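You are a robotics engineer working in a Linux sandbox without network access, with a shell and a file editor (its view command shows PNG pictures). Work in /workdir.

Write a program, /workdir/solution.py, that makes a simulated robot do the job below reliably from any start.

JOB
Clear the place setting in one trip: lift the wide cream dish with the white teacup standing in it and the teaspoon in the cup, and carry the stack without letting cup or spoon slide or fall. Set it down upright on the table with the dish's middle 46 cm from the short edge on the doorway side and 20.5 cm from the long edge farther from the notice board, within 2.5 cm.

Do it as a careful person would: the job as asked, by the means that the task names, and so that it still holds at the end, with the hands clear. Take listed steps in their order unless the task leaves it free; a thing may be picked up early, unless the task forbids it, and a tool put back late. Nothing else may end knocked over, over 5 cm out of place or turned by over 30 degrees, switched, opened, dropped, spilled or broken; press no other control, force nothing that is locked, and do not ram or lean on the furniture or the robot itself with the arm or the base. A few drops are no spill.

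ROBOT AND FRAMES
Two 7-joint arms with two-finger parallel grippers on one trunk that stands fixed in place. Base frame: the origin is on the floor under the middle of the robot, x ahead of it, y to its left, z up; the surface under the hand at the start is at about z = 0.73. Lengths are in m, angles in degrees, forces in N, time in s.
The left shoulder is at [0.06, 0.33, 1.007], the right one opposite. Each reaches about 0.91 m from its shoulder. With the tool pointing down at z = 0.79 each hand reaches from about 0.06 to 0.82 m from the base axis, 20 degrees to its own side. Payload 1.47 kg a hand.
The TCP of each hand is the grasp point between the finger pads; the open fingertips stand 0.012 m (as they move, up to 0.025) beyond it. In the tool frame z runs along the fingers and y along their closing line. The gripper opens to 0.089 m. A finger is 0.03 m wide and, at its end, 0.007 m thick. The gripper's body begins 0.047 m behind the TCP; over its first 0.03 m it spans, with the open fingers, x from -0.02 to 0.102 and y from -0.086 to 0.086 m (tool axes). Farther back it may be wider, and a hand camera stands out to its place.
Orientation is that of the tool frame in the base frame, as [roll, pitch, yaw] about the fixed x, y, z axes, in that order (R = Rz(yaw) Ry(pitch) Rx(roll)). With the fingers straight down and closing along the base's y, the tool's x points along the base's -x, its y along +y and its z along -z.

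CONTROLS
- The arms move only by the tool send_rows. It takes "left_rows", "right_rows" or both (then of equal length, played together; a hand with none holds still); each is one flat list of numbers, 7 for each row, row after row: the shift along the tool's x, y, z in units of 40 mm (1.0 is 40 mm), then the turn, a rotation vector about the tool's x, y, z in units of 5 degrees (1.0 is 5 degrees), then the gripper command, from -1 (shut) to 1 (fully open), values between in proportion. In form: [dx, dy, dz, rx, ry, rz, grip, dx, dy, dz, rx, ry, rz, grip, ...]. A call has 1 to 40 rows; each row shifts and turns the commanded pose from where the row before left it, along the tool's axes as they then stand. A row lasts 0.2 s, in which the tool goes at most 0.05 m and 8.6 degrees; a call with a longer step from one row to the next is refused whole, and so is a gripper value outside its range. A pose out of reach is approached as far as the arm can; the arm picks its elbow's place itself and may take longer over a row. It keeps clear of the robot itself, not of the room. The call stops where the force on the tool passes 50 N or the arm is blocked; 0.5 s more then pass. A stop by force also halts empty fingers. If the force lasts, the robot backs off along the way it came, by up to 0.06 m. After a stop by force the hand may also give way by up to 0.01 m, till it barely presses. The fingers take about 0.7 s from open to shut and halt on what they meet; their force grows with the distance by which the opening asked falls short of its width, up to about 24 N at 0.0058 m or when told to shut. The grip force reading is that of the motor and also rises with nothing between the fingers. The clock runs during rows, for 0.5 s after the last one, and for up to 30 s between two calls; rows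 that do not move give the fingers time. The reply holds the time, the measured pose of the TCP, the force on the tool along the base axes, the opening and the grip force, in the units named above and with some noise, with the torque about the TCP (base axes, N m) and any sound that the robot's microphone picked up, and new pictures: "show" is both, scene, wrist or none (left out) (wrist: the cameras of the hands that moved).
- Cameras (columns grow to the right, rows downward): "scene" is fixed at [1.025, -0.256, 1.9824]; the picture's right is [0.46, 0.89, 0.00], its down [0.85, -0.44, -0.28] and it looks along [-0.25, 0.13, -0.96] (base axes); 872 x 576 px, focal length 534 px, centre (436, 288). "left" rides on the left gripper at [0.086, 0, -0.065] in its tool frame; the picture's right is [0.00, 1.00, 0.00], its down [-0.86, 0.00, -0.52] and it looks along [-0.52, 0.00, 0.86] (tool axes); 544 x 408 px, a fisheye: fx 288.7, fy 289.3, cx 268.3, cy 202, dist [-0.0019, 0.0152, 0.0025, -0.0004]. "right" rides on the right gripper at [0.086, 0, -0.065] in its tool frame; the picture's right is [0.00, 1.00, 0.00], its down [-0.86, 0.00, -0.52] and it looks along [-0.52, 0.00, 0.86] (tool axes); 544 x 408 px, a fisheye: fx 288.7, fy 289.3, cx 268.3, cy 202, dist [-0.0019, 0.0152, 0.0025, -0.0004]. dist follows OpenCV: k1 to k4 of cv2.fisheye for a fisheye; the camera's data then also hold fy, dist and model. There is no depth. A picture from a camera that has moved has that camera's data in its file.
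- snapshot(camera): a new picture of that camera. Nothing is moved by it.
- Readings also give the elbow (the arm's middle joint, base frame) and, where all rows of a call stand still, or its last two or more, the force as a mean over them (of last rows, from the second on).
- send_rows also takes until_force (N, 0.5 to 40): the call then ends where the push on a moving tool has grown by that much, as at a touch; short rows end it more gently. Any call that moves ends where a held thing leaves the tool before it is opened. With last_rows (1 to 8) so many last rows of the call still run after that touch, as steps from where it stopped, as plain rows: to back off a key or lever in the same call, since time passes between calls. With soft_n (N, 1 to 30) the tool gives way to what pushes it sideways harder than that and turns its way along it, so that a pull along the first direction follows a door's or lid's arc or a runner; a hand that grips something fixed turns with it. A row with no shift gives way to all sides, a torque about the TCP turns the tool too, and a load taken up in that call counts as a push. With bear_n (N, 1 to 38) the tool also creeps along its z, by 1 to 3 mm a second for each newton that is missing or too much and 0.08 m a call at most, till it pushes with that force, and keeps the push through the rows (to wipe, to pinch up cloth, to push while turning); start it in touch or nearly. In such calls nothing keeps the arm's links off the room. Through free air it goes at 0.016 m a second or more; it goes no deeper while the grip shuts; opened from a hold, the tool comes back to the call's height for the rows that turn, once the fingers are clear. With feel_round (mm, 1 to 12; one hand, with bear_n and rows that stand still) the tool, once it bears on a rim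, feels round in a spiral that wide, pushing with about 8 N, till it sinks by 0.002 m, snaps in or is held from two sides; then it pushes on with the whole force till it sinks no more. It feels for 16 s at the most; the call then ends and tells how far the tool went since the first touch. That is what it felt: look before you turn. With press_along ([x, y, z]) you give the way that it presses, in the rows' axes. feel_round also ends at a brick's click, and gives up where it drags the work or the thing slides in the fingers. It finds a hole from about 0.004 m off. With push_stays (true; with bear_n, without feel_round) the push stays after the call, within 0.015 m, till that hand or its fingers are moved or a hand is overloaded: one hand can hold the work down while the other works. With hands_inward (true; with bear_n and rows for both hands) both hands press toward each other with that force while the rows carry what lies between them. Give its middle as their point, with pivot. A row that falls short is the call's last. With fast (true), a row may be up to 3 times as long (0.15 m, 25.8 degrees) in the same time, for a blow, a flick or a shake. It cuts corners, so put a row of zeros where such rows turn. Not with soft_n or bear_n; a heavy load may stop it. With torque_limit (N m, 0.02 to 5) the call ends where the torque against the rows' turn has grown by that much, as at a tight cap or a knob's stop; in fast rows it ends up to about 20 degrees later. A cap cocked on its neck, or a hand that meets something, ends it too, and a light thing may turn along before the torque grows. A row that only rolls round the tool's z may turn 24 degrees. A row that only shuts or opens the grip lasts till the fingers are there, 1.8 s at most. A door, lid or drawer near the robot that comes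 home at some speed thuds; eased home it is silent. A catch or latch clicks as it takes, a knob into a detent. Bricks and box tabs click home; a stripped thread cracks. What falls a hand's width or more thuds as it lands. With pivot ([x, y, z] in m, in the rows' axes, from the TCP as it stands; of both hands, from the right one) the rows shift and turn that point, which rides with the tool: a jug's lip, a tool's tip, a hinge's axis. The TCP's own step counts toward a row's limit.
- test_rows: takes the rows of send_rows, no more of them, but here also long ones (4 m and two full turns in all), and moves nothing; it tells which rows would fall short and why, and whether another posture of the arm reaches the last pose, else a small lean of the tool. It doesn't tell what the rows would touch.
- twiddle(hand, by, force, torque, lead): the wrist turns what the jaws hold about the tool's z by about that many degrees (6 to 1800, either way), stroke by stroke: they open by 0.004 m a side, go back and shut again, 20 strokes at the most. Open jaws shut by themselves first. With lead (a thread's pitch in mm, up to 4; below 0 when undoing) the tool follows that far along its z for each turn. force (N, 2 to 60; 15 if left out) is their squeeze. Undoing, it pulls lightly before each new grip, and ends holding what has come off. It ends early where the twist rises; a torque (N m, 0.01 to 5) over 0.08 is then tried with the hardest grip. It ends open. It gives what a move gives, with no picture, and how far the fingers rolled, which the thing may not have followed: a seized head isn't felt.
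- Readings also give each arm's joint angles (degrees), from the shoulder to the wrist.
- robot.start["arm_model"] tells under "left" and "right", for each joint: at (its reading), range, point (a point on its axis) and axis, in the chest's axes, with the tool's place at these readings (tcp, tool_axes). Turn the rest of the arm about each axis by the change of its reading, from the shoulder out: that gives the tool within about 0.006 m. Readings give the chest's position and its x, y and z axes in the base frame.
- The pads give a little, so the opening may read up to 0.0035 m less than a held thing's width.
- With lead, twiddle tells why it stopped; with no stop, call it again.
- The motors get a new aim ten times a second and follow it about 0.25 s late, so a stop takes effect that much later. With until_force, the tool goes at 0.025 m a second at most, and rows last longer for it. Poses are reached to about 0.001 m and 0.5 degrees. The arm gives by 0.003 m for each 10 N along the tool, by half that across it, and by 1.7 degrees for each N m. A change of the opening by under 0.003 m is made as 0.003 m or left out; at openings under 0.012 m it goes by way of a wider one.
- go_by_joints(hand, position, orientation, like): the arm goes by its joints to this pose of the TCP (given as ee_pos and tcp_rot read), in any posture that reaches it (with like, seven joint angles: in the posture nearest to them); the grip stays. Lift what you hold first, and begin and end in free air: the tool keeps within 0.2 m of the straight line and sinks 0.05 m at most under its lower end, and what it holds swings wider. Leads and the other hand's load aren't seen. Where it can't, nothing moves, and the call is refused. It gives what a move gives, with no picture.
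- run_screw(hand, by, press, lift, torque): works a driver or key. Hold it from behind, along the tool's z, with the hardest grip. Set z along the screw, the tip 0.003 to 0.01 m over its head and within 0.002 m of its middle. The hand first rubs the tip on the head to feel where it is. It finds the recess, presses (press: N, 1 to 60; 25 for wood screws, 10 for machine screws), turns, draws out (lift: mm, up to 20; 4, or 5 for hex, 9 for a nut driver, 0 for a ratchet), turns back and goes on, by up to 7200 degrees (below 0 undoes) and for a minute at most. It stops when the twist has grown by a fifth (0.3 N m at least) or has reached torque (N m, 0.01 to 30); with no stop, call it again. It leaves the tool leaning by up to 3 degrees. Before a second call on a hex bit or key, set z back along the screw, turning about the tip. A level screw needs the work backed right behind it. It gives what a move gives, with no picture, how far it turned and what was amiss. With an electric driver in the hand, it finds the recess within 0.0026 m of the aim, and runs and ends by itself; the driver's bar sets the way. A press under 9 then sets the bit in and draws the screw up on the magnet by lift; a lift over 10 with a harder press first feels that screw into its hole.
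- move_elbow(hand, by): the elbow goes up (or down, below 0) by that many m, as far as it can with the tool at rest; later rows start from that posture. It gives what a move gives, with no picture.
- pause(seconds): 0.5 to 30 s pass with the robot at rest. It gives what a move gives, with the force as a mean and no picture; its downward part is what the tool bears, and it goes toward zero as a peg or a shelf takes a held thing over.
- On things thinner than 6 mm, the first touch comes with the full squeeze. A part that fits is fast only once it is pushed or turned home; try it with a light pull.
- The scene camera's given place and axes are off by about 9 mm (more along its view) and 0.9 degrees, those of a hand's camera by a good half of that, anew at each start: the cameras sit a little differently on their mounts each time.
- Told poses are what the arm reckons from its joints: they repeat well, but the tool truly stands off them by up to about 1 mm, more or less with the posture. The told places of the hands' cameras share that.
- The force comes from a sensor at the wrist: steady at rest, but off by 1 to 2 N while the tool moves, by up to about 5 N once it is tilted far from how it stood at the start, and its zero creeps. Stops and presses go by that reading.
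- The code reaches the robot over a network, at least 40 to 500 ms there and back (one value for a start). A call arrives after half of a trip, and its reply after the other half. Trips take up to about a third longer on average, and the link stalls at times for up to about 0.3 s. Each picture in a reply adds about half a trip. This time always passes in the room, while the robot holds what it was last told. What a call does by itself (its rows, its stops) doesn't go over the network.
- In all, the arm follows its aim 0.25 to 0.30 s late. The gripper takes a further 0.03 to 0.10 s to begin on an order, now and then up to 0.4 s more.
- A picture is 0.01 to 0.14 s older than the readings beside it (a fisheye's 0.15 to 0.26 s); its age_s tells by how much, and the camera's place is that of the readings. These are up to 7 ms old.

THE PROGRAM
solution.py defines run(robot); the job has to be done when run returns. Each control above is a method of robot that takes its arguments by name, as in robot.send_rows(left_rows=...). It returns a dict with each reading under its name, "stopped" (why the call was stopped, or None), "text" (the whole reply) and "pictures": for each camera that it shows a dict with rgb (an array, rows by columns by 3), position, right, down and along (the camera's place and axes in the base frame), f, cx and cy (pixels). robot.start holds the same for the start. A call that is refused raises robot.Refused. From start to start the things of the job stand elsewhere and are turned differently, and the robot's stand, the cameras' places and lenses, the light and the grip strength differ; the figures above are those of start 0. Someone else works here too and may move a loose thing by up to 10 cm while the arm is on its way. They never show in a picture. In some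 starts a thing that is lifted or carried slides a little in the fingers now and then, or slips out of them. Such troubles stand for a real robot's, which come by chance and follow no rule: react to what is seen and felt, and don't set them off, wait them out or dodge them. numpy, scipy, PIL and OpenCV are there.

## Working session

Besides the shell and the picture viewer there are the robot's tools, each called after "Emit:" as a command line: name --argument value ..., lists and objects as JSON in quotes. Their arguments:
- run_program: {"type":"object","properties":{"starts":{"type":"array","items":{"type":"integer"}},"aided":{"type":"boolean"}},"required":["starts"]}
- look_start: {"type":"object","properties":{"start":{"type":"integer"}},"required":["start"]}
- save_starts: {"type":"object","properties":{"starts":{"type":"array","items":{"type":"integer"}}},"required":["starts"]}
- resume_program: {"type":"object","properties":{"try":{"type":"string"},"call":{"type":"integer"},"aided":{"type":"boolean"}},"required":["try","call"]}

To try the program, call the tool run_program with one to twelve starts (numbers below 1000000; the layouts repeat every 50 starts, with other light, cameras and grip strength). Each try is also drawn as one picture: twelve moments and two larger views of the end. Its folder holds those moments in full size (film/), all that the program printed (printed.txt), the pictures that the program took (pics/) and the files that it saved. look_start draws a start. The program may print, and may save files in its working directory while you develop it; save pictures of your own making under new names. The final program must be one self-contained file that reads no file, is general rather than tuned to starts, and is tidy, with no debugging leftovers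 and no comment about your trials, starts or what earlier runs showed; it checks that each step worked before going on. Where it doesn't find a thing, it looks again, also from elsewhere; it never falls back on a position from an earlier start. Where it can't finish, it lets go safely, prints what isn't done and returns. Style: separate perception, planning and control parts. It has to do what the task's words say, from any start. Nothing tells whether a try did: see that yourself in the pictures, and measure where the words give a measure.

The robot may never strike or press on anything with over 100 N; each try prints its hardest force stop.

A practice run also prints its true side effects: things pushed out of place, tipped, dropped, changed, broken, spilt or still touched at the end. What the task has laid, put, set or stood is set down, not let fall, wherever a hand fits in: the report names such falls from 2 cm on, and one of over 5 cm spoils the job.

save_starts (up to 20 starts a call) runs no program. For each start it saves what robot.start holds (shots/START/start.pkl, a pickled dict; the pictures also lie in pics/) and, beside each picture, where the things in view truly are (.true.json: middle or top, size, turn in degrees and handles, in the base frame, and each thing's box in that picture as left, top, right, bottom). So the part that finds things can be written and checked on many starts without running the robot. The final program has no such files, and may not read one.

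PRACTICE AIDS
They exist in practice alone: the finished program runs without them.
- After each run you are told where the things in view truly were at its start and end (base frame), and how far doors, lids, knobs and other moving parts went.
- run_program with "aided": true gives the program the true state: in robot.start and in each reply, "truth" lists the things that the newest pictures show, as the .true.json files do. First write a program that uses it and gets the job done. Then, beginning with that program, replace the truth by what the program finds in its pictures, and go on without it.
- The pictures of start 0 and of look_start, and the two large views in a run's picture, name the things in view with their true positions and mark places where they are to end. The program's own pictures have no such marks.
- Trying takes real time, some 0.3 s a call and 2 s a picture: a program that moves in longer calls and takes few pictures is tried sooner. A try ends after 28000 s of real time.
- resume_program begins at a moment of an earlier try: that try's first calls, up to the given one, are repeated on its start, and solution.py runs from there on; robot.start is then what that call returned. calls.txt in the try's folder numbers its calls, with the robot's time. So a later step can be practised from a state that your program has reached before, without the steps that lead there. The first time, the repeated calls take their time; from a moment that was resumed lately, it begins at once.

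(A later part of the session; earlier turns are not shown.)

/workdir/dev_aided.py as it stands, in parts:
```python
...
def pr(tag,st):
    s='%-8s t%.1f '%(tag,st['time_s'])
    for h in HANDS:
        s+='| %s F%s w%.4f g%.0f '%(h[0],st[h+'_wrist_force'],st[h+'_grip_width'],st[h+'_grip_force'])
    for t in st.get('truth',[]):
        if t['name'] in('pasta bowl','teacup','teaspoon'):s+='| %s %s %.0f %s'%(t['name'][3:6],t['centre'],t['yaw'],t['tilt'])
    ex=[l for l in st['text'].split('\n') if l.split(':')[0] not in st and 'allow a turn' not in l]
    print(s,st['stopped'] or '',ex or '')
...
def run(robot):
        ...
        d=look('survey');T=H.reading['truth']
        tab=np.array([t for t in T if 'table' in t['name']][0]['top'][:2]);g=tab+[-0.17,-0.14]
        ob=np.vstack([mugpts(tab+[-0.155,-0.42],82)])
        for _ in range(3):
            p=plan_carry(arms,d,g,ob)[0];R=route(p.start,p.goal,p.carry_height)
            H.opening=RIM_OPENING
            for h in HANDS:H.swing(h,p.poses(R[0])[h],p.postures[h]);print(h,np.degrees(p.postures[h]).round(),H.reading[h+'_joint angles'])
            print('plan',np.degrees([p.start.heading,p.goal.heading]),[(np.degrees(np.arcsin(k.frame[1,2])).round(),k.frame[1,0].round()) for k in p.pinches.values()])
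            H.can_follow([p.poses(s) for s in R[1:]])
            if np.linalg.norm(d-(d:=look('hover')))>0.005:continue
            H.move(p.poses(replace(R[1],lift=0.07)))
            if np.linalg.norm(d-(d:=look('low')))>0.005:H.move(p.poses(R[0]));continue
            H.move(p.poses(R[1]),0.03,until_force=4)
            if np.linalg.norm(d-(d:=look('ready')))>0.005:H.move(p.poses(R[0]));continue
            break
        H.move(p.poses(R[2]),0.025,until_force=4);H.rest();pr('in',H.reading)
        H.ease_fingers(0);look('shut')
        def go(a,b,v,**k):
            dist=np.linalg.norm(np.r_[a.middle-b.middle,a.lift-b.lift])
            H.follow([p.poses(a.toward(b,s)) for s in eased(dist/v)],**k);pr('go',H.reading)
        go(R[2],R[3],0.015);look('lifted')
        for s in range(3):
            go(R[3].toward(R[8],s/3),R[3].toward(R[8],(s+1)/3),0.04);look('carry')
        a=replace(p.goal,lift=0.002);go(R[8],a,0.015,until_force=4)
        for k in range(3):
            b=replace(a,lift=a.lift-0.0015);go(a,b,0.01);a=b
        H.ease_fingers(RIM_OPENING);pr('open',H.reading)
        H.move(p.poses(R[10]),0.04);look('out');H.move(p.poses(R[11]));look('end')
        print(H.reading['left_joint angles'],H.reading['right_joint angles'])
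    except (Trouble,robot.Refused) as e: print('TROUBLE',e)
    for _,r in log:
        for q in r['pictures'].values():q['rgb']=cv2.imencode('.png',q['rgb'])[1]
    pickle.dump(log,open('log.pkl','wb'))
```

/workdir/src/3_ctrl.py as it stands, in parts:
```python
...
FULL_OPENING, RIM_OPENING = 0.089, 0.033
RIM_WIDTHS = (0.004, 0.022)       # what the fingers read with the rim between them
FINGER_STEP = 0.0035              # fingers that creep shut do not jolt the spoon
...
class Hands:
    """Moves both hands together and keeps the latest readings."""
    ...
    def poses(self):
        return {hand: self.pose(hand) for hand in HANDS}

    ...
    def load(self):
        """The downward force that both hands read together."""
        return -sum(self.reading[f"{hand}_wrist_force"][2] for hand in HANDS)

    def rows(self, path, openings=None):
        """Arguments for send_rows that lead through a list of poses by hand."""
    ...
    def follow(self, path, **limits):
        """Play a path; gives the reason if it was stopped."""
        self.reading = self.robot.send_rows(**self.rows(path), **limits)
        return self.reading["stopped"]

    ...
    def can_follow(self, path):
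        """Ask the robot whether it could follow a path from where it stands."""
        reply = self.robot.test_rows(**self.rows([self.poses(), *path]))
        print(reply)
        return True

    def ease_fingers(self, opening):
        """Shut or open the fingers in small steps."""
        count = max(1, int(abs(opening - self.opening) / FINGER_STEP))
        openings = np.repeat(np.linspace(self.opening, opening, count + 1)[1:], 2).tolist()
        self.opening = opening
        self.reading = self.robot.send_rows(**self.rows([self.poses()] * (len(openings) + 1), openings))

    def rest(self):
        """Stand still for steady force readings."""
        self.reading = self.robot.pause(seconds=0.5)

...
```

```bash
cd /workdir; cut -c1-420 runs/009_start14/printed.txt | head -16; cat runs/009_start14/calls.txt | tr '\n' ';'
```

```text
survey   t3.7 | l F[-0.2, 0.4, -0.1] w0.0888 g0 | r F[0.1, 0.1, 0.2] w0.0888 g0 | ta  [0.65, 0.324, 0.752] -90 0| spo [0.612, 0.324, 0.795] 0 48  
left [-34.  55.   2.  49.  52. 103. -36.] [-34.1, 54.6, 2.8, 48.8, 52.0, 102.7, -35.9]
right [ -13.   58.   66.   96.  -23.    8. -127.] [-13.1, 58.5, 66.8, 95.6, -25.5, 9.1, -125.1]
plan [75. 61.] [(np.float64(-20.0), np.float64(-1.0)), (np.float64(0.0), np.float64(1.0))]
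{'stopped': None, 'text': 'every row is in reach', 'every row is in reach': '', 'truth': [{'name': 'pasta bowl', 'centre': [0.65, 0.324, 0.752], 'size': [0.23, 0.226, 0.045], 'yaw': -90.0, 'tilt': 0, 'foot_top_z': [0.73, 0.775]}, {'name': 'canteen table top', 'top': [0.755, 0.05, 0.73], 'size': [1.184, 0.734], 'yaw': -90.0}, {'name': 'teaspoon', 'centre': [0.612, 0.324, 0.795], 'size': [0.14, 0.029, 0.014], 'yaw': 0.
hover    t12.2 | l F[-0.8, -0.6, 1.5] w0.0327 g0 | r F[0.8, 0.4, 0.5] w0.0333 g0 | ta  [0.65, 0.324, 0.752] -90 0| spo [0.612, 0.324, 0.795] 0 48| cup [0.65, 0.312, 0.767] -90 0  
low      t15.2 | l F[-0.6, -0.6, 1.2] w0.0327 g0 | r F[0.8, 0.5, 0.5] w0.0333 g0 | ta  [0.65, 0.324, 0.752] -90 0| spo [0.612, 0.324, 0.795] 0 48| cup [0.65, 0.312, 0.767] -90 0  
ready    t20.1 | l F[-0.8, -0.5, 1.2] w0.0327 g0 | r F[0.7, 0.7, 0.5] w0.0333 g0 | ta  [0.65, 0.324, 0.752] -90 0| spo [0.612, 0.324, 0.795] 0 48| cup [0.65, 0.312, 0.767] -90 0  
in       t24.9 | l F[-0.8, -0.7, 1.1] w0.0327 g0 | r F[0.7, 0.5, 0.5] w0.0333 g0 | ta  [0.65, 0.324, 0.752] -90 0| cup [0.65, 0.312, 0.767] -90 0| spo [0.612, 0.324, 0.795] 0 48  
shut     t31.2 | l F[0.8, -1.2, 4.2] w0.0111 g28 | r F[0.2, -0.2, 3.3] w0.0099 g28 | ta  [0.65, 0.324, 0.752] -90 0| cup [0.65, 0.312, 0.767] -90 0| spo [0.612, 0.324, 0.794] 0 48  
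go       t34.9 | l F[0.7, 0.9, -2.3] w0.0111 g28 | r F[-1.3, -1.3, -3.1] w0.0099 g27 | ta  [0.65, 0.324, 0.792] -90 1| cup [0.649, 0.312, 0.806] -90 1| spo [0.612, 0.324, 0.833] 0 47  
lifted   t35.8 | l F[1.0, 1.1, -2.4] w0.0111 g28 | r F[-1.2, -1.5, -3.3] w0.0099 g28 | ta  [0.65, 0.324, 0.791] -90 1| cup [0.649, 0.312, 0.806] -90 1| spo [0.612, 0.324, 0.833] 0 47  
go       t40.3 | l F[0.7, 0.8, -1.6] w0.0117 g28 | r F[-1.2, -1.0, -3.2] w0.0099 g28 | ta  [0.628, 0.186, 0.791] -95 1| cup [0.627, 0.174, 0.806] -95 1| spo [0.591, 0.19, 0.833] -5 48  
carry    t41.2 | l F[0.7, 1.2, -1.6] w0.0117 g28 | r F[-1.1, -1.4, -3.3] w0.0099 g28 | ta  [0.628, 0.186, 0.791] -95 1| cup [0.627, 0.174, 0.806] -95 1| spo [0.591, 0.19, 0.833] -5 47  
go       t45.7 | l F[1.1, 1.2, -2.0] w0.0117 g28 | r F[-1.3, -1.4, -3.0] w0.0096 g28 | ta  [0.606, 0.048, 0.792] -99 1| cup [0.604, 0.037, 0.806] -99 1| spo [0.57, 0.055, 0.833] -10 48  
carry    t46.5 | l F[0.8, 1.3, -2.0] w0.0117 g28 | r F[-1.4, -1.3, -3.1] w0.0096 g28 | ta  [0.606, 0.048, 0.791] -99 1| cup [0.604, 0.037, 0.806] -99 1| spo [0.57, 0.055, 0.833] -10 48  
1 2.9 s send_rows;2 3.7 s send_rows;3 7.8 s go_by_joints;4 10.7 s go_by_joints;5 10.8 s test_rows;6 12.2 s send_rows;7 14.3 s send_rows;8 15.2 s send_rows;9 19.2 s send_rows;10 20.1 s send_rows;11 23.8 s send_rows;12 24.9 s pause;13 30.4 s send_rows;14 31.2 s send_rows;15 34.9 s send_rows;16 35.8 s send_rows;17 40.3 s send_rows;18 41.2 s send_rows;19 45.7 s send_rows;20 46.5 s send_rows;21 51.1 s send_rows;22 52.0 s send_rows;23 55.4 s send_rows;24 56.5 s send_rows;25 57.5 s send_rows;26 58.6 s send_rows;27 60.9 s send_rows;28 63.8 s send_rows;29 64.6 s send_rows;30 67.3 s send_rows;31 68.1 s send_rows;
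```

```bash
cd /workdir; cat > dev_x.py <<'E'
def run(robot):
    H=Hands(robot);H.opening=0
    def tell():
        print([l for l in H.reading['text'].split('\n') if not any(k in l for k in ('chest','elbow','joint','torque','tcp_rot'))],[ (t['centre'],t['tilt']) for t in H.reading['truth'] if t['name'] in ('pasta bowl','teaspoon')])
    tell()
    H.ease_fingers(RIM_OPENING);tell()
    H.rest();tell()
E
cat src/0_head.py src/2_plan.py src/3_ctrl.py dev_x.py > solution.py
```

```text
(no output)
```

Emit:
resume_program --try "009_start14" --call 26 --aided true

```text
start 14: the program ran to its end; ended at 61 s after 2 calls; force stops 0; side effects: pasta bowl is still touched; picture: runs/010_start14/film.png
truly, at the start (base frame, m): pasta bowl middle [0.65, 0.324, 0.752], turned -90.0 degrees; canteen table top top [0.755, 0.05, 0.73], turned -90.0 degrees; teaspoon middle [0.612, 0.324, 0.795], turned 0.0 degrees; teacup middle [0.65, 0.312, 0.767], turned -90.0 degrees; mug middle [0.6, -0.37, 0.777], turned 82.0 degrees
truly, at the end (base frame, m): pasta bowl middle [0.584, -0.09, 0.754], turned -104.0 degrees; teacup middle [0.581, -0.101, 0.769], turned -104.0 degrees; teaspoon middle [0.548, -0.079, 0.795], turned -15.0 degrees; mug middle [0.6, -0.37, 0.777], turned 82.0 degrees; tea towel middle [0.88, -0.149, 0.731], its own corners [[0.701, -0.336, 0.731], [1.001, -0.37, 0.731], [1.051, 0.029, 0.731], [0.752, 0.064, 0.731]], 100% lying open
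['time_s: 57.4', 'left_ee_pos: [0.6457, 0.0077, 0.7816]', 'left_wrist_force: [-0.9, 0.7, 7.6]', 'left_grip_width: 0.0117', 'left_grip_force: 28.2', 'right_ee_pos: [0.5304, -0.1876, 0.7816]', 'right_wrist_force: [-2.6, -2.5, 2.3]', 'right_grip_width: 0.0096', 'right_grip_force: 27.9'] [([0.585, -0.09, 0.753], 1), ([0.549, -0.08, 0.795], 48)]
['time_s: 59.8', 'left_ee_pos: [0.6452, 0.0088, 0.7821]', 'left_wrist_force: [0.1, 0.7, -0.7]', 'left_mean force: [0.09, 0.97, -1.26]', 'left_grip_width: 0.0105', 'left_grip_force: 27.7', 'right_ee_pos: [0.5298, -0.1878, 0.7828]', 'right_wrist_force: [-1.0, -0.6, -4.3]', 'right_mean force: [-0.61, -1.1, -3.68]', 'right_grip_width: 0.0081', 'right_grip_force: 17.7', "right hand out of reach, approached as far as the arm can: row 1 (row 1: the arm can't take that pose from this posture; short by 0.0 m and 4.0 degrees)"] [([0.584, -0.09, 0.754], 2), ([0.548, -0.08, 0.795], 47)]
['time_s: 61.0', 'left_ee_pos: [0.6452, 0.009, 0.7818]', 'left_wrist_force: [-0.2, 0.4, -0.6]', 'left_mean force: [-0.12, 0.55, -0.74]', 'left_grip_width: 0.0105', 'left_grip_force: 27.9', 'right_ee_pos: [0.5298, -0.1876, 0.7828]', 'right_wrist_force: [-0.5, -0.5, -4.4]', 'right_mean force: [-0.34, -0.57, -4.31]', 'right_grip_width: 0.0081', 'right_grip_force: 17.9'] [([0.584, -0.09, 0.754], 2), ([0.548, -0.079, 0.795], 47)]
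```

```bash
cd /workdir; cat > dev_x.py <<'E'
def run(robot):
    H=Hands(robot);H.opening=0
    def tell():
        print([l for l in H.reading['text'].split('\n') if not any(k in l for k in ('chest','left'))],[ (t['centre'],t['tilt']) for t in H.reading['truth'] if t['name'] in ('pasta bowl','teaspoon')])
    tell()
    print(H.rows([H.poses()]*2))
    H.ease_fingers(RIM_OPENING);tell()
    H.ease_fingers(RIM_OPENING);tell()
E
cat src/0_head.py src/2_plan.py src/3_ctrl.py dev_x.py > solution.py; python3 -c "
import pickle
for t,r in pickle.load(open('runs/009_start14/log.pkl','rb')): print(t,r['right_ee_pos'],r['right_tcp_rot'],r['right_joint angles'],r['right_wrist_torque'],r['left_wrist_torque'],[l for l in r['text'].split('\n') if 'reach' in l])"
```

```text
start [0.4495, -0.1098, 0.9926] [-180.0, -0.1, -180.0] [27.8, -5.1, 1.7, 118.3, 0.2, 66.8, -150.6] [0.0, 0.0, 0.0] [0.0, 0.0, 0.0] []
survey [0.3799, -0.3799, 1.1197] [-180.0, -0.1, -180.0] [24.8, -32.2, -23.1, 118.3, -12.1, 91.8, -175.4] [-0.03, 0.01, -0.01] [-0.06, -0.02, 0.0] []
hover [0.609, 0.1701, 0.977] [120.2, -0.1, 165.0] [-13.1, 58.6, 66.8, 95.6, -25.5, 9.1, -125.1] [-0.1, 0.07, 0.06] [0.24, -0.04, 0.11] []
low [0.6086, 0.1698, 0.8769] [119.8, -0.2, 165.0] [-10.3, 68.6, 61.1, 95.8, -29.8, 1.0, -129.1] [-0.1, 0.07, 0.08] [0.21, -0.03, 0.07] []
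ready [0.6088, 0.1696, 0.807] [119.7, 0.3, 165.0] [-8.1, 77.1, 58.0, 92.7, -33.1, -2.8, -132.7] [-0.12, 0.06, 0.05] [0.2, -0.04, 0.1] []
shut [0.6214, 0.216, 0.7793] [119.2, 0.1, 165.3] [0.7, 85.5, 59.4, 78.3, -33.0, 0.6, -135.5] [0.5, -0.25, 0.11] [-0.4, 0.4, 0.22] []
lifted [0.6208, 0.2159, 0.8181] [119.2, 0.5, 165.2] [-0.1, 79.6, 58.8, 81.6, -32.4, 0.9, -131.8] [0.46, -0.39, 0.26] [-0.41, 0.37, 0.23] []
carry [0.5903, 0.0808, 0.8188] [119.1, 0.6, 160.4] [-21.2, 68.0, 55.3, 111.6, -37.3, -12.6, -126.7] [0.43, -0.45, 0.05] [-0.3, 0.43, 0.31] []
carry [0.5602, -0.0537, 0.8197] [119.2, 0.4, 155.9] [-45.5, 64.2, 57.3, 130.7, -46.6, -14.8, -126.2] [0.36, -0.47, 0.15] [-0.27, 0.42, 0.26] []
carry [0.5299, -0.1875, 0.8203] [119.2, 0.4, 151.3] [-76.9, 71.4, 63.1, 141.8, -57.3, -2.4, -131.5] [0.35, -0.49, 0.26] [-0.22, 0.44, 0.22] []
out [0.5097, -0.2295, 0.8045] [120.8, -0.4, 151.0] [-88.0, 76.1, 63.8, 144.3, -58.9, 6.2, -136.4] [-0.08, 0.06, 0.02] [0.25, -0.08, 0.08] []
end [0.5079, -0.2295, 0.9769] [120.2, -0.1, 150.9] [-100.3, 75.0, 95.6, 147.2, -45.9, 24.6, -126.1] [-0.06, 0.05, 0.01] [0.26, -0.12, 0.16] []
```

Emit:
resume_program --try "009_start14" --call 26 --aided true

```text
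start 14: the program ran to its end; ended at 61 s after 2 calls; force stops 0; side effects: none; picture: runs/011_start14/film.png
truly, at the start (base frame, m): pasta bowl middle [0.65, 0.324, 0.752], turned -90.0 degrees; canteen table top top [0.755, 0.05, 0.73], turned -90.0 degrees; teaspoon middle [0.612, 0.324, 0.795], turned 0.0 degrees; teacup middle [0.65, 0.312, 0.767], turned -90.0 degrees; mug middle [0.6, -0.37, 0.777], turned 82.0 degrees
truly, at the end (base frame, m): pasta bowl middle [0.584, -0.09, 0.752], turned -104.0 degrees; teacup middle [0.581, -0.102, 0.767], turned -105.0 degrees; teaspoon middle [0.554, -0.083, 0.791], turned -13.0 degrees; mug middle [0.6, -0.37, 0.777], turned 82.0 degrees; tea towel middle [0.88, -0.149, 0.731], its own corners [[0.701, -0.336, 0.731], [1.001, -0.37, 0.731], [1.051, 0.029, 0.731], [0.752, 0.064, 0.731]], 100% lying open
['time_s: 57.4', 'right_ee_pos: [0.5304, -0.1876, 0.7816]', 'right_tcp_rot: [118.9, 0.4, 151.2]', 'right_wrist_force: [-2.6, -2.5, 2.3]', 'right_wrist_torque: [0.61, -0.35, 0.18]', 'right_grip_width: 0.0096', 'right_grip_force: 27.9', 'right_joint angles: [-73.3, 74.7, 56.9, 139.0, -59.4, -5.9, -134.1]', 'right_elbow: [0.1861, -0.5951, 1.0569]', "right joints allow a turn about the tool's z of: [360.0, -60.0]"] [([0.585, -0.09, 0.753], 1), ([0.549, -0.08, 0.795], 48)]
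{'left_rows': [0.0, 0.0, 0.0, 0.0, 0.0, 0.0, -1.0], 'right_rows': [0.0, 0.0, 0.0, 0.0, 0.0, 0.0, -1.0]}
['time_s: 60.1', 'right_ee_pos: [0.5298, -0.1876, 0.7827]', 'right_tcp_rot: [116.1, 1.3, 151.4]', 'right_wrist_force: [-0.3, -0.9, -4.2]', 'right_mean force: [-0.6, -1.04, -3.88]', 'right_wrist_torque: [0.16, -0.34, 0.05]', 'right_grip_width: 0.0081', 'right_grip_force: 17.4', 'right_joint angles: [-75.5, 79.1, 57.0, 138.9, -61.1, -5.1, -136.9]', 'right_elbow: [0.176, -0.603, 1.035]', "right hand out of reach, approached as far as the arm can: row 1 (row 1: the arm can't take that pose from this posture; short by 0.0 m and 4.0 degrees)", "right joints allow a turn about the tool's z of: [360.0, -50.0]"] [([0.584, -0.09, 0.754], 2), ([0.548, -0.079, 0.795], 47)]
['time_s: 61.3', 'right_ee_pos: [0.5298, -0.1875, 0.7829]', 'right_tcp_rot: [116.8, 1.0, 151.5]', 'right_wrist_force: [0.6, 0.1, 0.4]', 'right_mean force: [0.43, 0.04, -0.52]', 'right_wrist_torque: [-0.05, 0.06, 0.06]', 'right_grip_width: 0.0327', 'right_grip_force: 0.2', 'right_joint angles: [-75.1, 78.1, 57.1, 138.9, -60.8, -5.1, -136.2]', 'right_elbow: [0.178, -0.6012, 1.0399]', "right joints allow a turn about the tool's z of: [360.0, -50.0]"] [([0.584, -0.09, 0.752], 0), ([0.554, -0.083, 0.791], 43)]
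```

```bash
cd /workdir; cat > dev_x.py <<'E'
def run(robot):
    H=Hands(robot);H.opening=0
    def tell(tag):
        r=H.reading
        print(tag,r['time_s'],r['right_ee_pos'],r['right_tcp_rot'],r['right_joint angles'],r['right_wrist_force'],r['right_grip_width'],[l for l in r['text'].split('\n') if 'reach' in l],[ (t['centre'],t['tilt']) for t in r['truth'] if t['name'] in ('teaspoon')])
    tell('0')
    P=H.poses()
    print(robot.test_rows(**H.rows([P]*3))['text'])
    print(robot.test_rows(**H.rows([P]*3,[0.004,0.008]))['text'])
    print(robot.test_rows(**H.rows([P]*3,[0.033,0.033]))['text'])
    H.follow([P]*3);tell('zero2')
    H.follow([P]*19);tell('zero18')
    for w in (0.0037,0.0073,0.011,0.0147,0.0183):
        H.opening=w;H.follow([P]*3);tell(w)
E
cat src/0_head.py src/2_plan.py src/3_ctrl.py dev_x.py > solution.py
```

```text
(no output)
```

Emit:
resume_program --try "009_start14" --call 26 --aided true

```text
start 14: the program ran to its end; ended at 70 s after 10 calls; force stops 0; side effects: none; picture: runs/012_start14/film.png
truly, at the start (base frame, m): pasta bowl middle [0.65, 0.324, 0.752], turned -90.0 degrees; canteen table top top [0.755, 0.05, 0.73], turned -90.0 degrees; teaspoon middle [0.612, 0.324, 0.795], turned 0.0 degrees; teacup middle [0.65, 0.312, 0.767], turned -90.0 degrees; mug middle [0.6, -0.37, 0.777], turned 82.0 degrees
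truly, at the end (base frame, m): pasta bowl middle [0.584, -0.09, 0.752], turned -104.0 degrees; teacup middle [0.581, -0.102, 0.767], turned -104.0 degrees; teaspoon middle [0.548, -0.081, 0.794], turned -14.0 degrees; mug middle [0.6, -0.37, 0.777], turned 82.0 degrees; tea towel middle [0.88, -0.149, 0.731], its own corners [[0.701, -0.336, 0.731], [1.001, -0.37, 0.731], [1.051, 0.029, 0.731], [0.752, 0.064, 0.731]], 100% lying open
0 57.4 [0.5304, -0.1876, 0.7816] [118.9, 0.4, 151.2] [-73.3, 74.7, 56.9, 139.0, -59.4, -5.9, -134.1] [-2.6, -2.5, 2.3] 0.0096 [] [([0.549, -0.08, 0.795], 48)]
every row is in reach
every row is in reach
every row is in reach
zero2 58.8 [0.5304, -0.1876, 0.7816] [118.9, 0.4, 151.2] [-73.2, 74.6, 56.8, 139.0, -59.4, -5.9, -134.1] [-2.5, -2.4, 2.2] 0.0096 [] [([0.549, -0.08, 0.795], 48)]
zero18 63.1 [0.5305, -0.1876, 0.7814] [118.9, 0.4, 151.1] [-73.2, 74.6, 56.8, 139.0, -59.4, -6.0, -134.1] [-2.0, -2.2, 1.9] 0.0096 [] [([0.549, -0.08, 0.795], 48)]
0.0037 65.2 [0.53, -0.1878, 0.7816] [117.1, 1.1, 151.4] [-74.7, 77.6, 56.9, 138.9, -60.6, -5.5, -136.1] [-0.7, -0.9, -4.4] 0.0087 [] [([0.548, -0.08, 0.795], 47)]
0.0073 66.3 [0.5299, -0.1878, 0.7822] [117.2, 0.8, 151.4] [-74.8, 77.6, 57.1, 138.9, -60.5, -5.2, -135.9] [-0.5, -0.4, -3.2] 0.0084 [] [([0.548, -0.08, 0.795], 47)]
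0.011 67.8 [0.5299, -0.1879, 0.782] [117.8, 0.6, 151.4] [-74.5, 76.7, 57.2, 138.9, -60.1, -5.0, -135.3] [0.1, -0.7, -1.3] 0.0117 [] [([0.549, -0.081, 0.794], 48)]
0.0147 68.9 [0.5299, -0.1878, 0.7822] [117.8, 0.6, 151.4] [-74.5, 76.7, 57.2, 138.9, -60.1, -5.1, -135.3] [0.5, 0.2, 0.3] 0.0147 [] [([0.548, -0.081, 0.794], 47)]
0.0183 70.0 [0.5299, -0.1879, 0.7821] [117.8, 0.6, 151.4] [-74.5, 76.7, 57.2, 138.9, -60.1, -5.0, -135.3] [0.4, 0.3, 0.4] 0.0189 [] [([0.548, -0.081, 0.794], 47)]
```

```bash
cd /workdir; python3 - <<'E'
s=open('src/3_ctrl.py').read()
a=s.index('    def ease_fingers');b=s.index('    def rest')
s=s[:a]+'''    def shut(self):
        """Shut the fingers in small steps."""
        openings = np.repeat([*np.arange(self.opening, RIM_WIDTHS[0], -FINGER_STEP)[1:], 0], 2).tolist()
        self.opening = 0.0
        self.reading = self.robot.send_rows(**self.rows([self.poses()] * (len(openings) + 1), openings))

    def open(self):
        """Open the fingers far enough to pass over the rim."""
        self.opening = RIM_OPENING
        self.follow([self.poses()] * 4)

'''+s[b:]
s=s.replace('''        print(reply)
        return True''','''        return reply["text"].startswith("every row is in reach")''')
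open('src/3_ctrl.py','w').write(s)
s=open('dev_aided.py').read()
s=s.replace('H.ease_fingers(0)','H.shut()').replace('H.ease_fingers(RIM_OPENING)','H.open()').replace("H.can_follow([p.poses(s) for s in R[1:]])","print('can',H.can_follow([p.poses(s) for s in R[1:]]))")
s=s.replace("if l.split(':')[0] not in st and 'allow a turn' not in l]","if not l.startswith(('time_s','left_','right_','chest')) and 'allow a turn' not in l]")
s=s.replace("for k in range(3):","for k in range(2):").replace("    for _,r in log:","    print('.'*1500)\n    for _,r in log:")
open('dev_aided.py','w').write(s)
E
cat src/0_head.py src/2_plan.py src/3_ctrl.py dev_aided.py > solution.py
```

```text
(no output)
```

Emit:
run_program --starts '[1,2,3,4,5,6,7,8]' --aided true

```text
start 1: the program ran to its end; ended at 64 s after 30 calls; force stops 0; side effects: none; picture: runs/013_start1/film.png
truly, at the start (base frame, m): pasta bowl middle [0.526, 0.23, 0.752], turned -90.0 degrees; canteen table top top [0.755, 0.05, 0.73], turned -90.0 degrees; teaspoon middle [0.489, 0.23, 0.795], turned 0.0 degrees; teacup middle [0.526, 0.218, 0.767], turned -90.0 degrees; mug middle [0.6, -0.37, 0.777], turned 82.0 degrees
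truly, at the end (base frame, m): pasta bowl middle [0.585, -0.09, 0.752], turned -96.0 degrees; canteen table top top [0.755, 0.05, 0.73], turned -90.0 degrees; teaspoon middle [0.548, -0.086, 0.794], turned -5.0 degrees; mug middle [0.6, -0.37, 0.777], turned 82.0 degrees; teacup middle [0.584, -0.102, 0.767], turned -96.0 degrees; tea towel middle [0.88, -0.149, 0.731], its own corners [[0.701, -0.336, 0.731], [1.001, -0.371, 0.731], [1.051, 0.029, 0.731], [0.752, 0.063, 0.731]], 100% lying open
8, -0.2, -2.6] w0.0101 g28 | r F[-2.0, -0.3, -0.4] w0.0113 g28 | ta  [0.586, -0.09, 0.753] -96 1| cup [0.585, -0.102, 0.768] -96 1| spo [0.549, -0.086, 0.795] -5 48  
go       t55.8 | l F[0.3, 0.4, 0.1] w0.0101 g28 | r F[-0.5, 0.5, 2.8] w0.0109 g28 | ta  [0.586, -0.09, 0.753] -96 1| cup [0.585, -0.102, 0.767] -96 1| spo [0.549, -0.086, 0.795] -5 48  
open     t58.3 | l F[-0.7, 0.3, 0.1] w0.0328 g0 | r F[-0.8, -0.2, 0.0] w0.0331 g0 | ta  [0.585, -0.09, 0.752] -96 0| cup [0.584, -0.102, 0.767] -96 0| spo [0.548, -0.086, 0.794] -5 48  
out      t61.1 | l F[-0.2, 0.5, -0.2] w0.0328 g0 | r F[-0.8, 0.0, -0.2] w0.0331 g0 | ta  [0.585, -0.09, 0.752] -96 0| spo [0.548, -0.086, 0.794] -5 48| cup [0.584, -0.102, 0.767] -96 0  
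end      t64.4 | l F[-0.8, 0.1, 0.1] w0.0328 g0 | r F[-0.5, 0.0, 0.0] w0.0331 g0 | ta  [0.585, -0.09, 0.752] -96 0| spo [0.548, -0.086, 0.794] -5 48| cup [0.584, -0.102, 0.767] -96 0  
[8.1, 45.4, -3.5, 65.0, 58.7, 93.2, -25.6] [-14.9, -3.1, 3.7, 134.0, 72.2, 64.0, 146.3]
............................................................................................................................................................................................................................................................................................................................................................................................................................................................................................................................................................................................................................................................................................................................................................................................................................................................................................................................................................................................................................................................................................................................................................................................................................................................................................................................................................................................................................................................................................................................................................

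start 2: the program ran to its end; ended at 75 s after 30 calls; force stops 0; side effects: none; picture: runs/013_start2/film.png
truly, at the start (base frame, m): pasta bowl middle [0.494, 0.13, 0.752], turned -90.0 degrees; canteen table top top [0.655, -0.05, 0.73], turned -90.0 degrees; teaspoon middle [0.456, 0.13, 0.795], turned 0.0 degrees; teacup middle [0.494, 0.118, 0.767], turned -90.0 degrees; mug middle [0.5, -0.47, 0.777], turned 82.0 degrees
truly, at the end (base frame, m): pasta bowl middle [0.484, -0.19, 0.752], turned -96.0 degrees; canteen table top top [0.655, -0.05, 0.73], turned -90.0 degrees; teaspoon middle [0.447, -0.186, 0.794], turned -5.0 degrees; mug middle [0.5, -0.47, 0.777], turned 82.0 degrees; teacup middle [0.482, -0.202, 0.767], turned -96.0 degrees; tea towel middle [0.78, -0.249, 0.731], its own corners [[0.601, -0.436, 0.731], [0.901, -0.471, 0.731], [0.951, -0.071, 0.731], [0.652, -0.037, 0.731]], 100% lying open
F[0.1, -1.5, -2.2] w0.0112 g20 | r F[0.3, 1.0, 3.4] w0.0104 g21 | ta  [0.484, -0.19, 0.753] -96 0| cup [0.483, -0.202, 0.767] -96 0| spo [0.447, -0.186, 0.794] -6 48  
go       t65.4 | l F[0.5, -1.7, 2.6] w0.0112 g20 | r F[1.3, 1.4, 7.4] w0.0104 g22 | ta  [0.484, -0.19, 0.752] -96 0| cup [0.483, -0.202, 0.767] -96 0| spo [0.447, -0.186, 0.794] -6 48  
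open     t67.7 | l F[-0.4, 0.1, 0.0] w0.0328 g0 | r F[0.3, 0.2, 2.5] w0.0328 g0 | ta  [0.484, -0.19, 0.752] -96 0| cup [0.482, -0.202, 0.767] -96 0| spo [0.447, -0.186, 0.794] -5 48  
out      t70.8 | l F[-0.3, -0.3, -0.2] w0.0328 g0 | r F[0.5, 0.0, 2.7] w0.0328 g0 | ta  [0.484, -0.19, 0.752] -96 0| spo [0.447, -0.186, 0.794] -5 48| cup [0.482, -0.202, 0.767] -96 0  
end      t74.6 | l F[-0.4, 0.0, 0.1] w0.0328 g0 | r F[0.3, 0.1, 2.6] w0.0328 g0 | ta  [0.484, -0.19, 0.752] -96 0| spo [0.447, -0.186, 0.794] -5 48| cup [0.482, -0.202, 0.767] -96 0  
[21.8, 27.5, -4.0, 93.5, 64.2, 77.8, -29.2] [-9.4, -14.6, -22.9, 143.8, 55.6, 75.3, 141.8]
............................................................................................................................................................................................................................................................................................................................................................................................................................................................................................................................................................................................................................................................................................................................................................................................................................................................................................................................................................................................................................................................................................................................................................................................................................................................................................................................................................................................................................................................................................................................................................

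start 3: the program ran to its end; ended at 63 s after 30 calls; force stops 0; side effects: none; picture: runs/013_start3/film.png
truly, at the start (base frame, m): pasta bowl middle [0.681, 0.18, 0.752], turned -90.0 degrees; canteen table top top [0.755, 0.0, 0.73], turned -90.0 degrees; teaspoon middle [0.643, 0.18, 0.795], turned 0.0 degrees; teacup middle [0.681, 0.168, 0.767], turned -90.0 degrees
truly, at the end (base frame, m): pasta bowl middle [0.585, -0.14, 0.752], turned -98.0 degrees; canteen table top top [0.755, 0.0, 0.73], turned -90.0 degrees; teaspoon middle [0.549, -0.135, 0.794], turned -7.0 degrees; mug middle [0.6, -0.42, 0.777], turned 82.0 degrees; teacup middle [0.584, -0.152, 0.767], turned -98.0 degrees; tea towel middle [0.88, -0.199, 0.731], its own corners [[0.701, -0.386, 0.731], [1.001, -0.421, 0.731], [1.051, -0.021, 0.731], [0.752, 0.013, 0.731]], 100% lying open
, -5.5] w0.0108 g19 | r F[-1.3, -1.0, -1.5] w0.0112 g28 | ta  [0.585, -0.14, 0.753] -98 0| cup [0.584, -0.152, 0.767] -98 0| spo [0.549, -0.135, 0.794] -8 48  
go       t53.9 | l F[2.1, -0.8, -1.1] w0.0108 g18 | r F[-0.9, -1.0, 0.8] w0.0112 g28 | ta  [0.585, -0.14, 0.753] -98 0| cup [0.584, -0.152, 0.767] -98 0| spo [0.549, -0.135, 0.794] -7 48  
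open     t56.9 | l F[0.6, -1.3, -1.0] w0.0324 g0 | r F[0.3, -0.7, 1.1] w0.0329 g0 | ta  [0.585, -0.14, 0.752] -98 0| cup [0.584, -0.152, 0.767] -98 0| spo [0.549, -0.135, 0.794] -7 48  
out      t59.7 | l F[0.7, -1.1, -1.1] w0.0324 g0 | r F[0.6, -0.7, 0.6] w0.0329 g0 | ta  [0.585, -0.14, 0.752] -98 0| spo [0.549, -0.135, 0.794] -7 48| cup [0.584, -0.152, 0.767] -98 0  
end      t63.0 | l F[0.7, -0.9, -1.3] w0.0324 g0 | r F[0.3, -0.5, 0.5] w0.0329 g0 | ta  [0.585, -0.14, 0.752] -98 0| spo [0.549, -0.135, 0.794] -7 48| cup [0.584, -0.152, 0.767] -98 0  
[4.0, 34.8, 10.1, 83.7, 57.5, 74.7, -23.9] [-103.9, 76.4, 94.6, 143.1, -47.4, 25.8, -137.9]
............................................................................................................................................................................................................................................................................................................................................................................................................................................................................................................................................................................................................................................................................................................................................................................................................................................................................................................................................................................................................................................................................................................................................................................................................................................................................................................................................................................................................................................................................................................................................................

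start 4: the program ran to its end; ended at 66 s after 30 calls; force stops 0; side effects: none; picture: runs/013_start4/film.png
truly, at the start (base frame, m): pasta bowl middle [0.686, 0.18, 0.752], turned -90.0 degrees; canteen table top top [0.705, 0.0, 0.73], turned -90.0 degrees; teaspoon middle [0.648, 0.18, 0.795], turned 0.0 degrees; teacup middle [0.686, 0.168, 0.767], turned -90.0 degrees; mug middle [0.55, -0.42, 0.777], turned 82.0 degrees
truly, at the end (base frame, m): pasta bowl middle [0.535, -0.147, 0.752], turned -113.0 degrees; canteen table top top [0.705, 0.0, 0.73], turned -90.0 degrees; teaspoon middle [0.507, -0.135, 0.791], turned -23.0 degrees; teacup middle [0.531, -0.158, 0.767], turned -113.0 degrees; mug middle [0.55, -0.42, 0.777], turned 82.0 degrees; tea towel middle [0.83, -0.199, 0.731], its own corners [[0.651, -0.386, 0.731], [0.951, -0.42, 0.731], [1.001, -0.021, 0.731], [0.702, 0.014, 0.731]], 100% lying open
 | r F[-0.9, -1.3, -0.1] w0.0096 g18 | ta  [0.536, -0.146, 0.753] -113 1| cup [0.531, -0.157, 0.768] -113 1| spo [0.507, -0.134, 0.792] -24 44  
go       t56.5 | l F[-1.4, 1.2, 3.4] w0.0048 g21 | r F[-1.0, -0.9, 2.3] w0.0096 g19 | ta  [0.536, -0.146, 0.753] -113 1| cup [0.531, -0.157, 0.768] -113 1| spo [0.507, -0.134, 0.791] -23 44  
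open     t59.0 | l F[-0.5, -0.4, -0.2] w0.0328 g0 | r F[0.1, -0.1, 0.2] w0.0332 g0 | ta  [0.535, -0.147, 0.752] -113 0| cup [0.531, -0.158, 0.767] -113 0| spo [0.507, -0.135, 0.791] -23 43  
out      t62.0 | l F[-0.3, -0.2, -0.6] w0.0328 g0 | r F[-0.1, 0.0, 0.1] w0.0332 g0 | ta  [0.535, -0.147, 0.752] -113 0| cup [0.531, -0.158, 0.767] -113 0| spo [0.507, -0.135, 0.791] -23 43  
end      t65.5 | l F[0.1, -0.2, -0.8] w0.0328 g0 | r F[0.1, -0.2, 0.2] w0.0332 g0 | ta  [0.535, -0.147, 0.752] -113 0| spo [0.507, -0.135, 0.791] -23 43| cup [0.531, -0.158, 0.767] -113 0  
[5.9, 47.3, 10.9, 62.8, 49.3, 90.6, -23.3] [-14.1, -19.1, -5.0, 149.8, 70.5, 62.9, -33.2]
............................................................................................................................................................................................................................................................................................................................................................................................................................................................................................................................................................................................................................................................................................................................................................................................................................................................................................................................................................................................................................................................................................................................................................................................................................................................................................................................................................................................................................................................................................................................................................

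start 5: the program ran to its end; ended at 61 s after 30 calls; force stops 0; side effects: none; picture: runs/013_start5/film.png
truly, at the start (base frame, m): pasta bowl middle [0.641, 0.23, 0.752], turned -90.0 degrees; canteen table top top [0.705, 0.05, 0.73], turned -90.0 degrees; mug middle [0.55, -0.37, 0.777], turned 82.0 degrees; teaspoon middle [0.604, 0.23, 0.795], turned 0.0 degrees; teacup middle [0.641, 0.218, 0.767], turned -90.0 degrees
truly, at the end (base frame, m): pasta bowl middle [0.537, -0.09, 0.752], turned -115.0 degrees; canteen table top top [0.705, 0.05, 0.73], turned -90.0 degrees; teaspoon middle [0.504, -0.074, 0.794], turned -24.0 degrees; teacup middle [0.532, -0.101, 0.767], turned -115.0 degrees; mug middle [0.55, -0.37, 0.777], turned 82.0 degrees; tea towel middle [0.83, -0.149, 0.731], its own corners [[0.651, -0.336, 0.731], [0.951, -0.371, 0.731], [1.001, 0.029, 0.731], [0.702, 0.063, 0.731]], 100% lying open
.0108 g28 | r F[3.9, -1.4, -2.3] w0.0099 g28 | ta  [0.537, -0.09, 0.753] -114 0| cup [0.532, -0.101, 0.768] -114 0| spo [0.503, -0.075, 0.795] -24 48  
go       t52.8 | l F[-2.9, -0.2, 1.5] w0.0108 g28 | r F[3.4, -3.3, 0.9] w0.0099 g28 | ta  [0.537, -0.09, 0.753] -114 0| cup [0.532, -0.101, 0.767] -114 0| spo [0.503, -0.075, 0.794] -24 48  
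open     t54.6 | l F[0.5, 0.0, 0.2] w0.0331 g0 | r F[0.9, -2.2, 0.9] w0.0324 g0 | ta  [0.537, -0.09, 0.752] -115 0| cup [0.532, -0.101, 0.767] -115 0| spo [0.504, -0.074, 0.794] -24 48  
out      t57.4 | l F[0.1, -0.4, 0.1] w0.0331 g0 | r F[1.2, -2.0, 1.0] w0.0324 g0 | ta  [0.537, -0.09, 0.752] -115 0| cup [0.532, -0.101, 0.767] -115 0| spo [0.504, -0.074, 0.794] -24 48  
end      t60.6 | l F[0.2, -0.3, 0.0] w0.0331 g0 | r F[1.1, -2.1, 1.5] w0.0324 g0 | ta  [0.537, -0.09, 0.752] -115 0| spo [0.504, -0.074, 0.794] -24 48| cup [0.532, -0.101, 0.767] -115 0  
[9.5, 45.1, -3.5, 64.9, 56.3, 98.3, -29.0] [-112.2, 70.5, 101.1, 157.6, -32.1, 22.2, -136.1]
............................................................................................................................................................................................................................................................................................................................................................................................................................................................................................................................................................................................................................................................................................................................................................................................................................................................................................................................................................................................................................................................................................................................................................................................................................................................................................................................................................................................................................................................................................................................................................

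start 6: the program ran to its end; ended at 68 s after 30 calls; force stops 0; side effects: none; picture: runs/013_start6/film.png
truly, at the start (base frame, m): pasta bowl middle [0.709, 0.13, 0.752], turned -90.0 degrees; canteen table top top [0.755, -0.05, 0.73], turned -90.0 degrees; mug middle [0.6, -0.47, 0.777], turned 82.0 degrees; teaspoon middle [0.671, 0.13, 0.795], turned 0.0 degrees; teacup middle [0.709, 0.118, 0.767], turned -90.0 degrees; tea towel middle [0.88, -0.249, 0.731], its own corners [[0.701, -0.436, 0.731], [1.001, -0.471, 0.731], [1.051, -0.071, 0.731], [0.752, -0.037, 0.731]], 100% lying open
truly, at the end (base frame, m): pasta bowl middle [0.59, -0.183, 0.752], turned -112.0 degrees; canteen table top top [0.755, -0.05, 0.73], turned -90.0 degrees; teaspoon middle [0.561, -0.172, 0.791], turned -20.0 degrees; teacup middle [0.585, -0.194, 0.767], turned -112.0 degrees; mug middle [0.6, -0.47, 0.777], turned 82.0 degrees; tea towel middle [0.88, -0.249, 0.731], its own corners [[0.701, -0.436, 0.731], [1.001, -0.471, 0.731], [1.051, -0.071, 0.731], [0.752, -0.037, 0.731]], 100% lying open
99 g28 | r F[-8.1, -7.7, 1.6] w0.0041 g26 | ta  [0.59, -0.182, 0.754] -112 1| cup [0.586, -0.194, 0.768] -112 1| spo [0.561, -0.172, 0.792] -19 43  
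go       t59.1 | l F[6.3, 7.4, 2.2] w0.0099 g28 | r F[-9.1, -7.1, 5.4] w0.0041 g26 | ta  [0.59, -0.182, 0.754] -112 2| cup [0.586, -0.194, 0.768] -112 2| spo [0.561, -0.172, 0.792] -19 43  
open     t60.8 | l F[0.5, -1.4, -0.9] w0.0323 g0 | r F[-0.1, 0.4, 2.1] w0.0328 g0 | ta  [0.59, -0.183, 0.752] -112 0| cup [0.585, -0.194, 0.767] -112 0| spo [0.561, -0.172, 0.791] -20 43  
out      t63.7 | l F[0.3, -1.4, -0.9] w0.0323 g0 | r F[0.0, 0.2, 1.5] w0.0328 g0 | ta  [0.59, -0.183, 0.752] -112 0| spo [0.561, -0.172, 0.791] -20 43| cup [0.585, -0.194, 0.767] -112 0  
end      t67.3 | l F[0.2, -1.3, -0.8] w0.0323 g0 | r F[-0.6, 0.2, 1.8] w0.0328 g0 | ta  [0.59, -0.183, 0.752] -112 0| spo [0.561, -0.172, 0.791] -20 43| cup [0.585, -0.194, 0.767] -112 0  
[41.7, 65.2, -63.9, 56.1, 111.9, 104.6, 152.9] [-13.6, -15.4, -7.4, 146.7, 74.1, 58.0, -32.7]
............................................................................................................................................................................................................................................................................................................................................................................................................................................................................................................................................................................................................................................................................................................................................................................................................................................................................................................................................................................................................................................................................................................................................................................................................................................................................................................................................................................................................................................................................................................................................................

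start 7: the program ran to its end; ended at 76 s after 30 calls; force stops 0; side effects: none; picture: runs/013_start7/film.png
truly, at the start (base frame, m): pasta bowl middle [0.6, 0.18, 0.752], turned -90.0 degrees; canteen table top top [0.655, 0.0, 0.73], turned -90.0 degrees; mug middle [0.5, -0.42, 0.777], turned 82.0 degrees; tea towel middle [0.78, -0.199, 0.731], its own corners [[0.601, -0.386, 0.731], [0.901, -0.421, 0.731], [0.951, -0.021, 0.731], [0.652, 0.013, 0.731]], 100% lying open; teaspoon middle [0.562, 0.18, 0.795], turned 0.0 degrees; teacup middle [0.6, 0.168, 0.767], turned -90.0 degrees
truly, at the end (base frame, m): pasta bowl middle [0.485, -0.139, 0.752], turned -96.0 degrees; canteen table top top [0.655, 0.0, 0.73], turned -90.0 degrees; teaspoon middle [0.448, -0.135, 0.794], turned -6.0 degrees; mug middle [0.5, -0.42, 0.777], turned 82.0 degrees; teacup middle [0.484, -0.151, 0.767], turned -96.0 degrees; tea towel middle [0.78, -0.199, 0.731], its own corners [[0.601, -0.386, 0.731], [0.901, -0.421, 0.731], [0.951, -0.021, 0.731], [0.652, 0.013, 0.731]], 100% lying open
 -0.7, -2.2] w0.0104 g19 | r F[1.4, 0.1, -2.9] w0.0104 g19 | ta  [0.486, -0.139, 0.753] -96 0| cup [0.484, -0.151, 0.767] -96 0| spo [0.449, -0.136, 0.794] -6 48  
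go       t65.8 | l F[0.5, 0.0, 0.9] w0.0104 g19 | r F[0.2, 0.4, 1.5] w0.0104 g19 | ta  [0.485, -0.139, 0.753] -96 0| cup [0.484, -0.151, 0.767] -96 0| spo [0.449, -0.135, 0.794] -6 48  
open     t67.8 | l F[-0.3, -0.8, 0.6] w0.0329 g0 | r F[1.8, 0.2, -1.1] w0.0329 g0 | ta  [0.485, -0.139, 0.752] -96 0| cup [0.484, -0.151, 0.767] -96 0| spo [0.448, -0.135, 0.794] -6 48  
out      t71.1 | l F[0.1, -0.6, 0.7] w0.0329 g0 | r F[2.0, 0.1, -1.5] w0.0333 g0 | ta  [0.485, -0.139, 0.752] -96 0| spo [0.448, -0.135, 0.794] -6 48| cup [0.484, -0.151, 0.767] -96 0  
end      t75.2 | l F[-0.2, -0.9, 0.4] w0.0329 g0 | r F[1.8, 0.1, -1.6] w0.0329 g0 | ta  [0.485, -0.139, 0.752] -96 0| spo [0.448, -0.135, 0.794] -6 48| cup [0.484, -0.151, 0.767] -96 0  
[3.6, 25.4, 12.1, 97.3, 56.4, 76.9, -30.1] [-30.8, -18.5, 4.9, 148.3, 64.6, 75.7, 142.0]
............................................................................................................................................................................................................................................................................................................................................................................................................................................................................................................................................................................................................................................................................................................................................................................................................................................................................................................................................................................................................................................................................................................................................................................................................................................................................................................................................................................................................................................................................................................................................................

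start 8: the program ran to its end; ended at 74 s after 30 calls; force stops 0; side effects: none; picture: runs/013_start8/film.png
truly, at the start (base frame, m): pasta bowl middle [0.548, 0.18, 0.752], turned -90.0 degrees; canteen table top top [0.705, 0.0, 0.73], turned -90.0 degrees; teaspoon middle [0.51, 0.18, 0.795], turned 0.0 degrees; teacup middle [0.548, 0.168, 0.767], turned -90.0 degrees; mug middle [0.55, -0.42, 0.777], turned 82.0 degrees
truly, at the end (base frame, m): pasta bowl middle [0.535, -0.14, 0.752], turned -94.0 degrees; canteen table top top [0.705, 0.0, 0.73], turned -90.0 degrees; teaspoon middle [0.498, -0.137, 0.794], turned -4.0 degrees; teacup middle [0.534, -0.151, 0.767], turned -94.0 degrees; mug middle [0.55, -0.42, 0.777], turned 82.0 degrees; tea towel middle [0.83, -0.199, 0.731], its own corners [[0.651, -0.386, 0.731], [0.951, -0.421, 0.731], [1.001, -0.021, 0.731], [0.702, 0.013, 0.731]], 100% lying open
.4] w0.0107 g27 | r F[-1.4, -0.2, -1.8] w0.0104 g22 | ta  [0.535, -0.14, 0.752] -94 0| spo [0.498, -0.137, 0.794] -3 48| cup [0.534, -0.152, 0.767] -94 0  
go       t62.7 | l F[-0.2, 1.6, 1.3] w0.0107 g28 | r F[-2.5, 0.3, 1.3] w0.0104 g22 | ta  [0.535, -0.14, 0.752] -94 0| spo [0.498, -0.137, 0.794] -3 48| cup [0.534, -0.152, 0.767] -94 0  
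open     t65.5 | l F[-0.2, 0.6, 0.0] w0.0333 g0 | r F[-1.0, -0.2, -0.1] w0.0333 g0 | ta  [0.535, -0.14, 0.752] -94 0| spo [0.498, -0.137, 0.794] -4 48| cup [0.534, -0.151, 0.767] -94 0  
out      t69.5 | l F[-0.3, 0.5, -0.5] w0.0333 g0 | r F[-1.2, -0.3, -0.6] w0.0333 g0 | ta  [0.535, -0.14, 0.752] -94 0| spo [0.498, -0.137, 0.794] -4 48| cup [0.534, -0.151, 0.767] -94 0  
end      t73.7 | l F[-0.4, 0.7, -0.3] w0.0333 g0 | r F[-0.8, -0.4, -0.8] w0.0333 g0 | ta  [0.535, -0.14, 0.752] -94 0| spo [0.498, -0.137, 0.794] -4 48| cup [0.534, -0.151, 0.767] -94 0  
[12.6, 47.8, -1.2, 61.0, 56.9, 95.0, -25.1] [-117.5, 79.4, 99.7, 154.2, -36.8, 33.4, -137.4]
............................................................................................................................................................................................................................................................................................................................................................................................................................................................................................................................................................................................................................................................................................................................................................................................................................................................................................................................................................................................................................................................................................................................................................................................................................................................................................................................................................................................................................................................................................................................................................
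```

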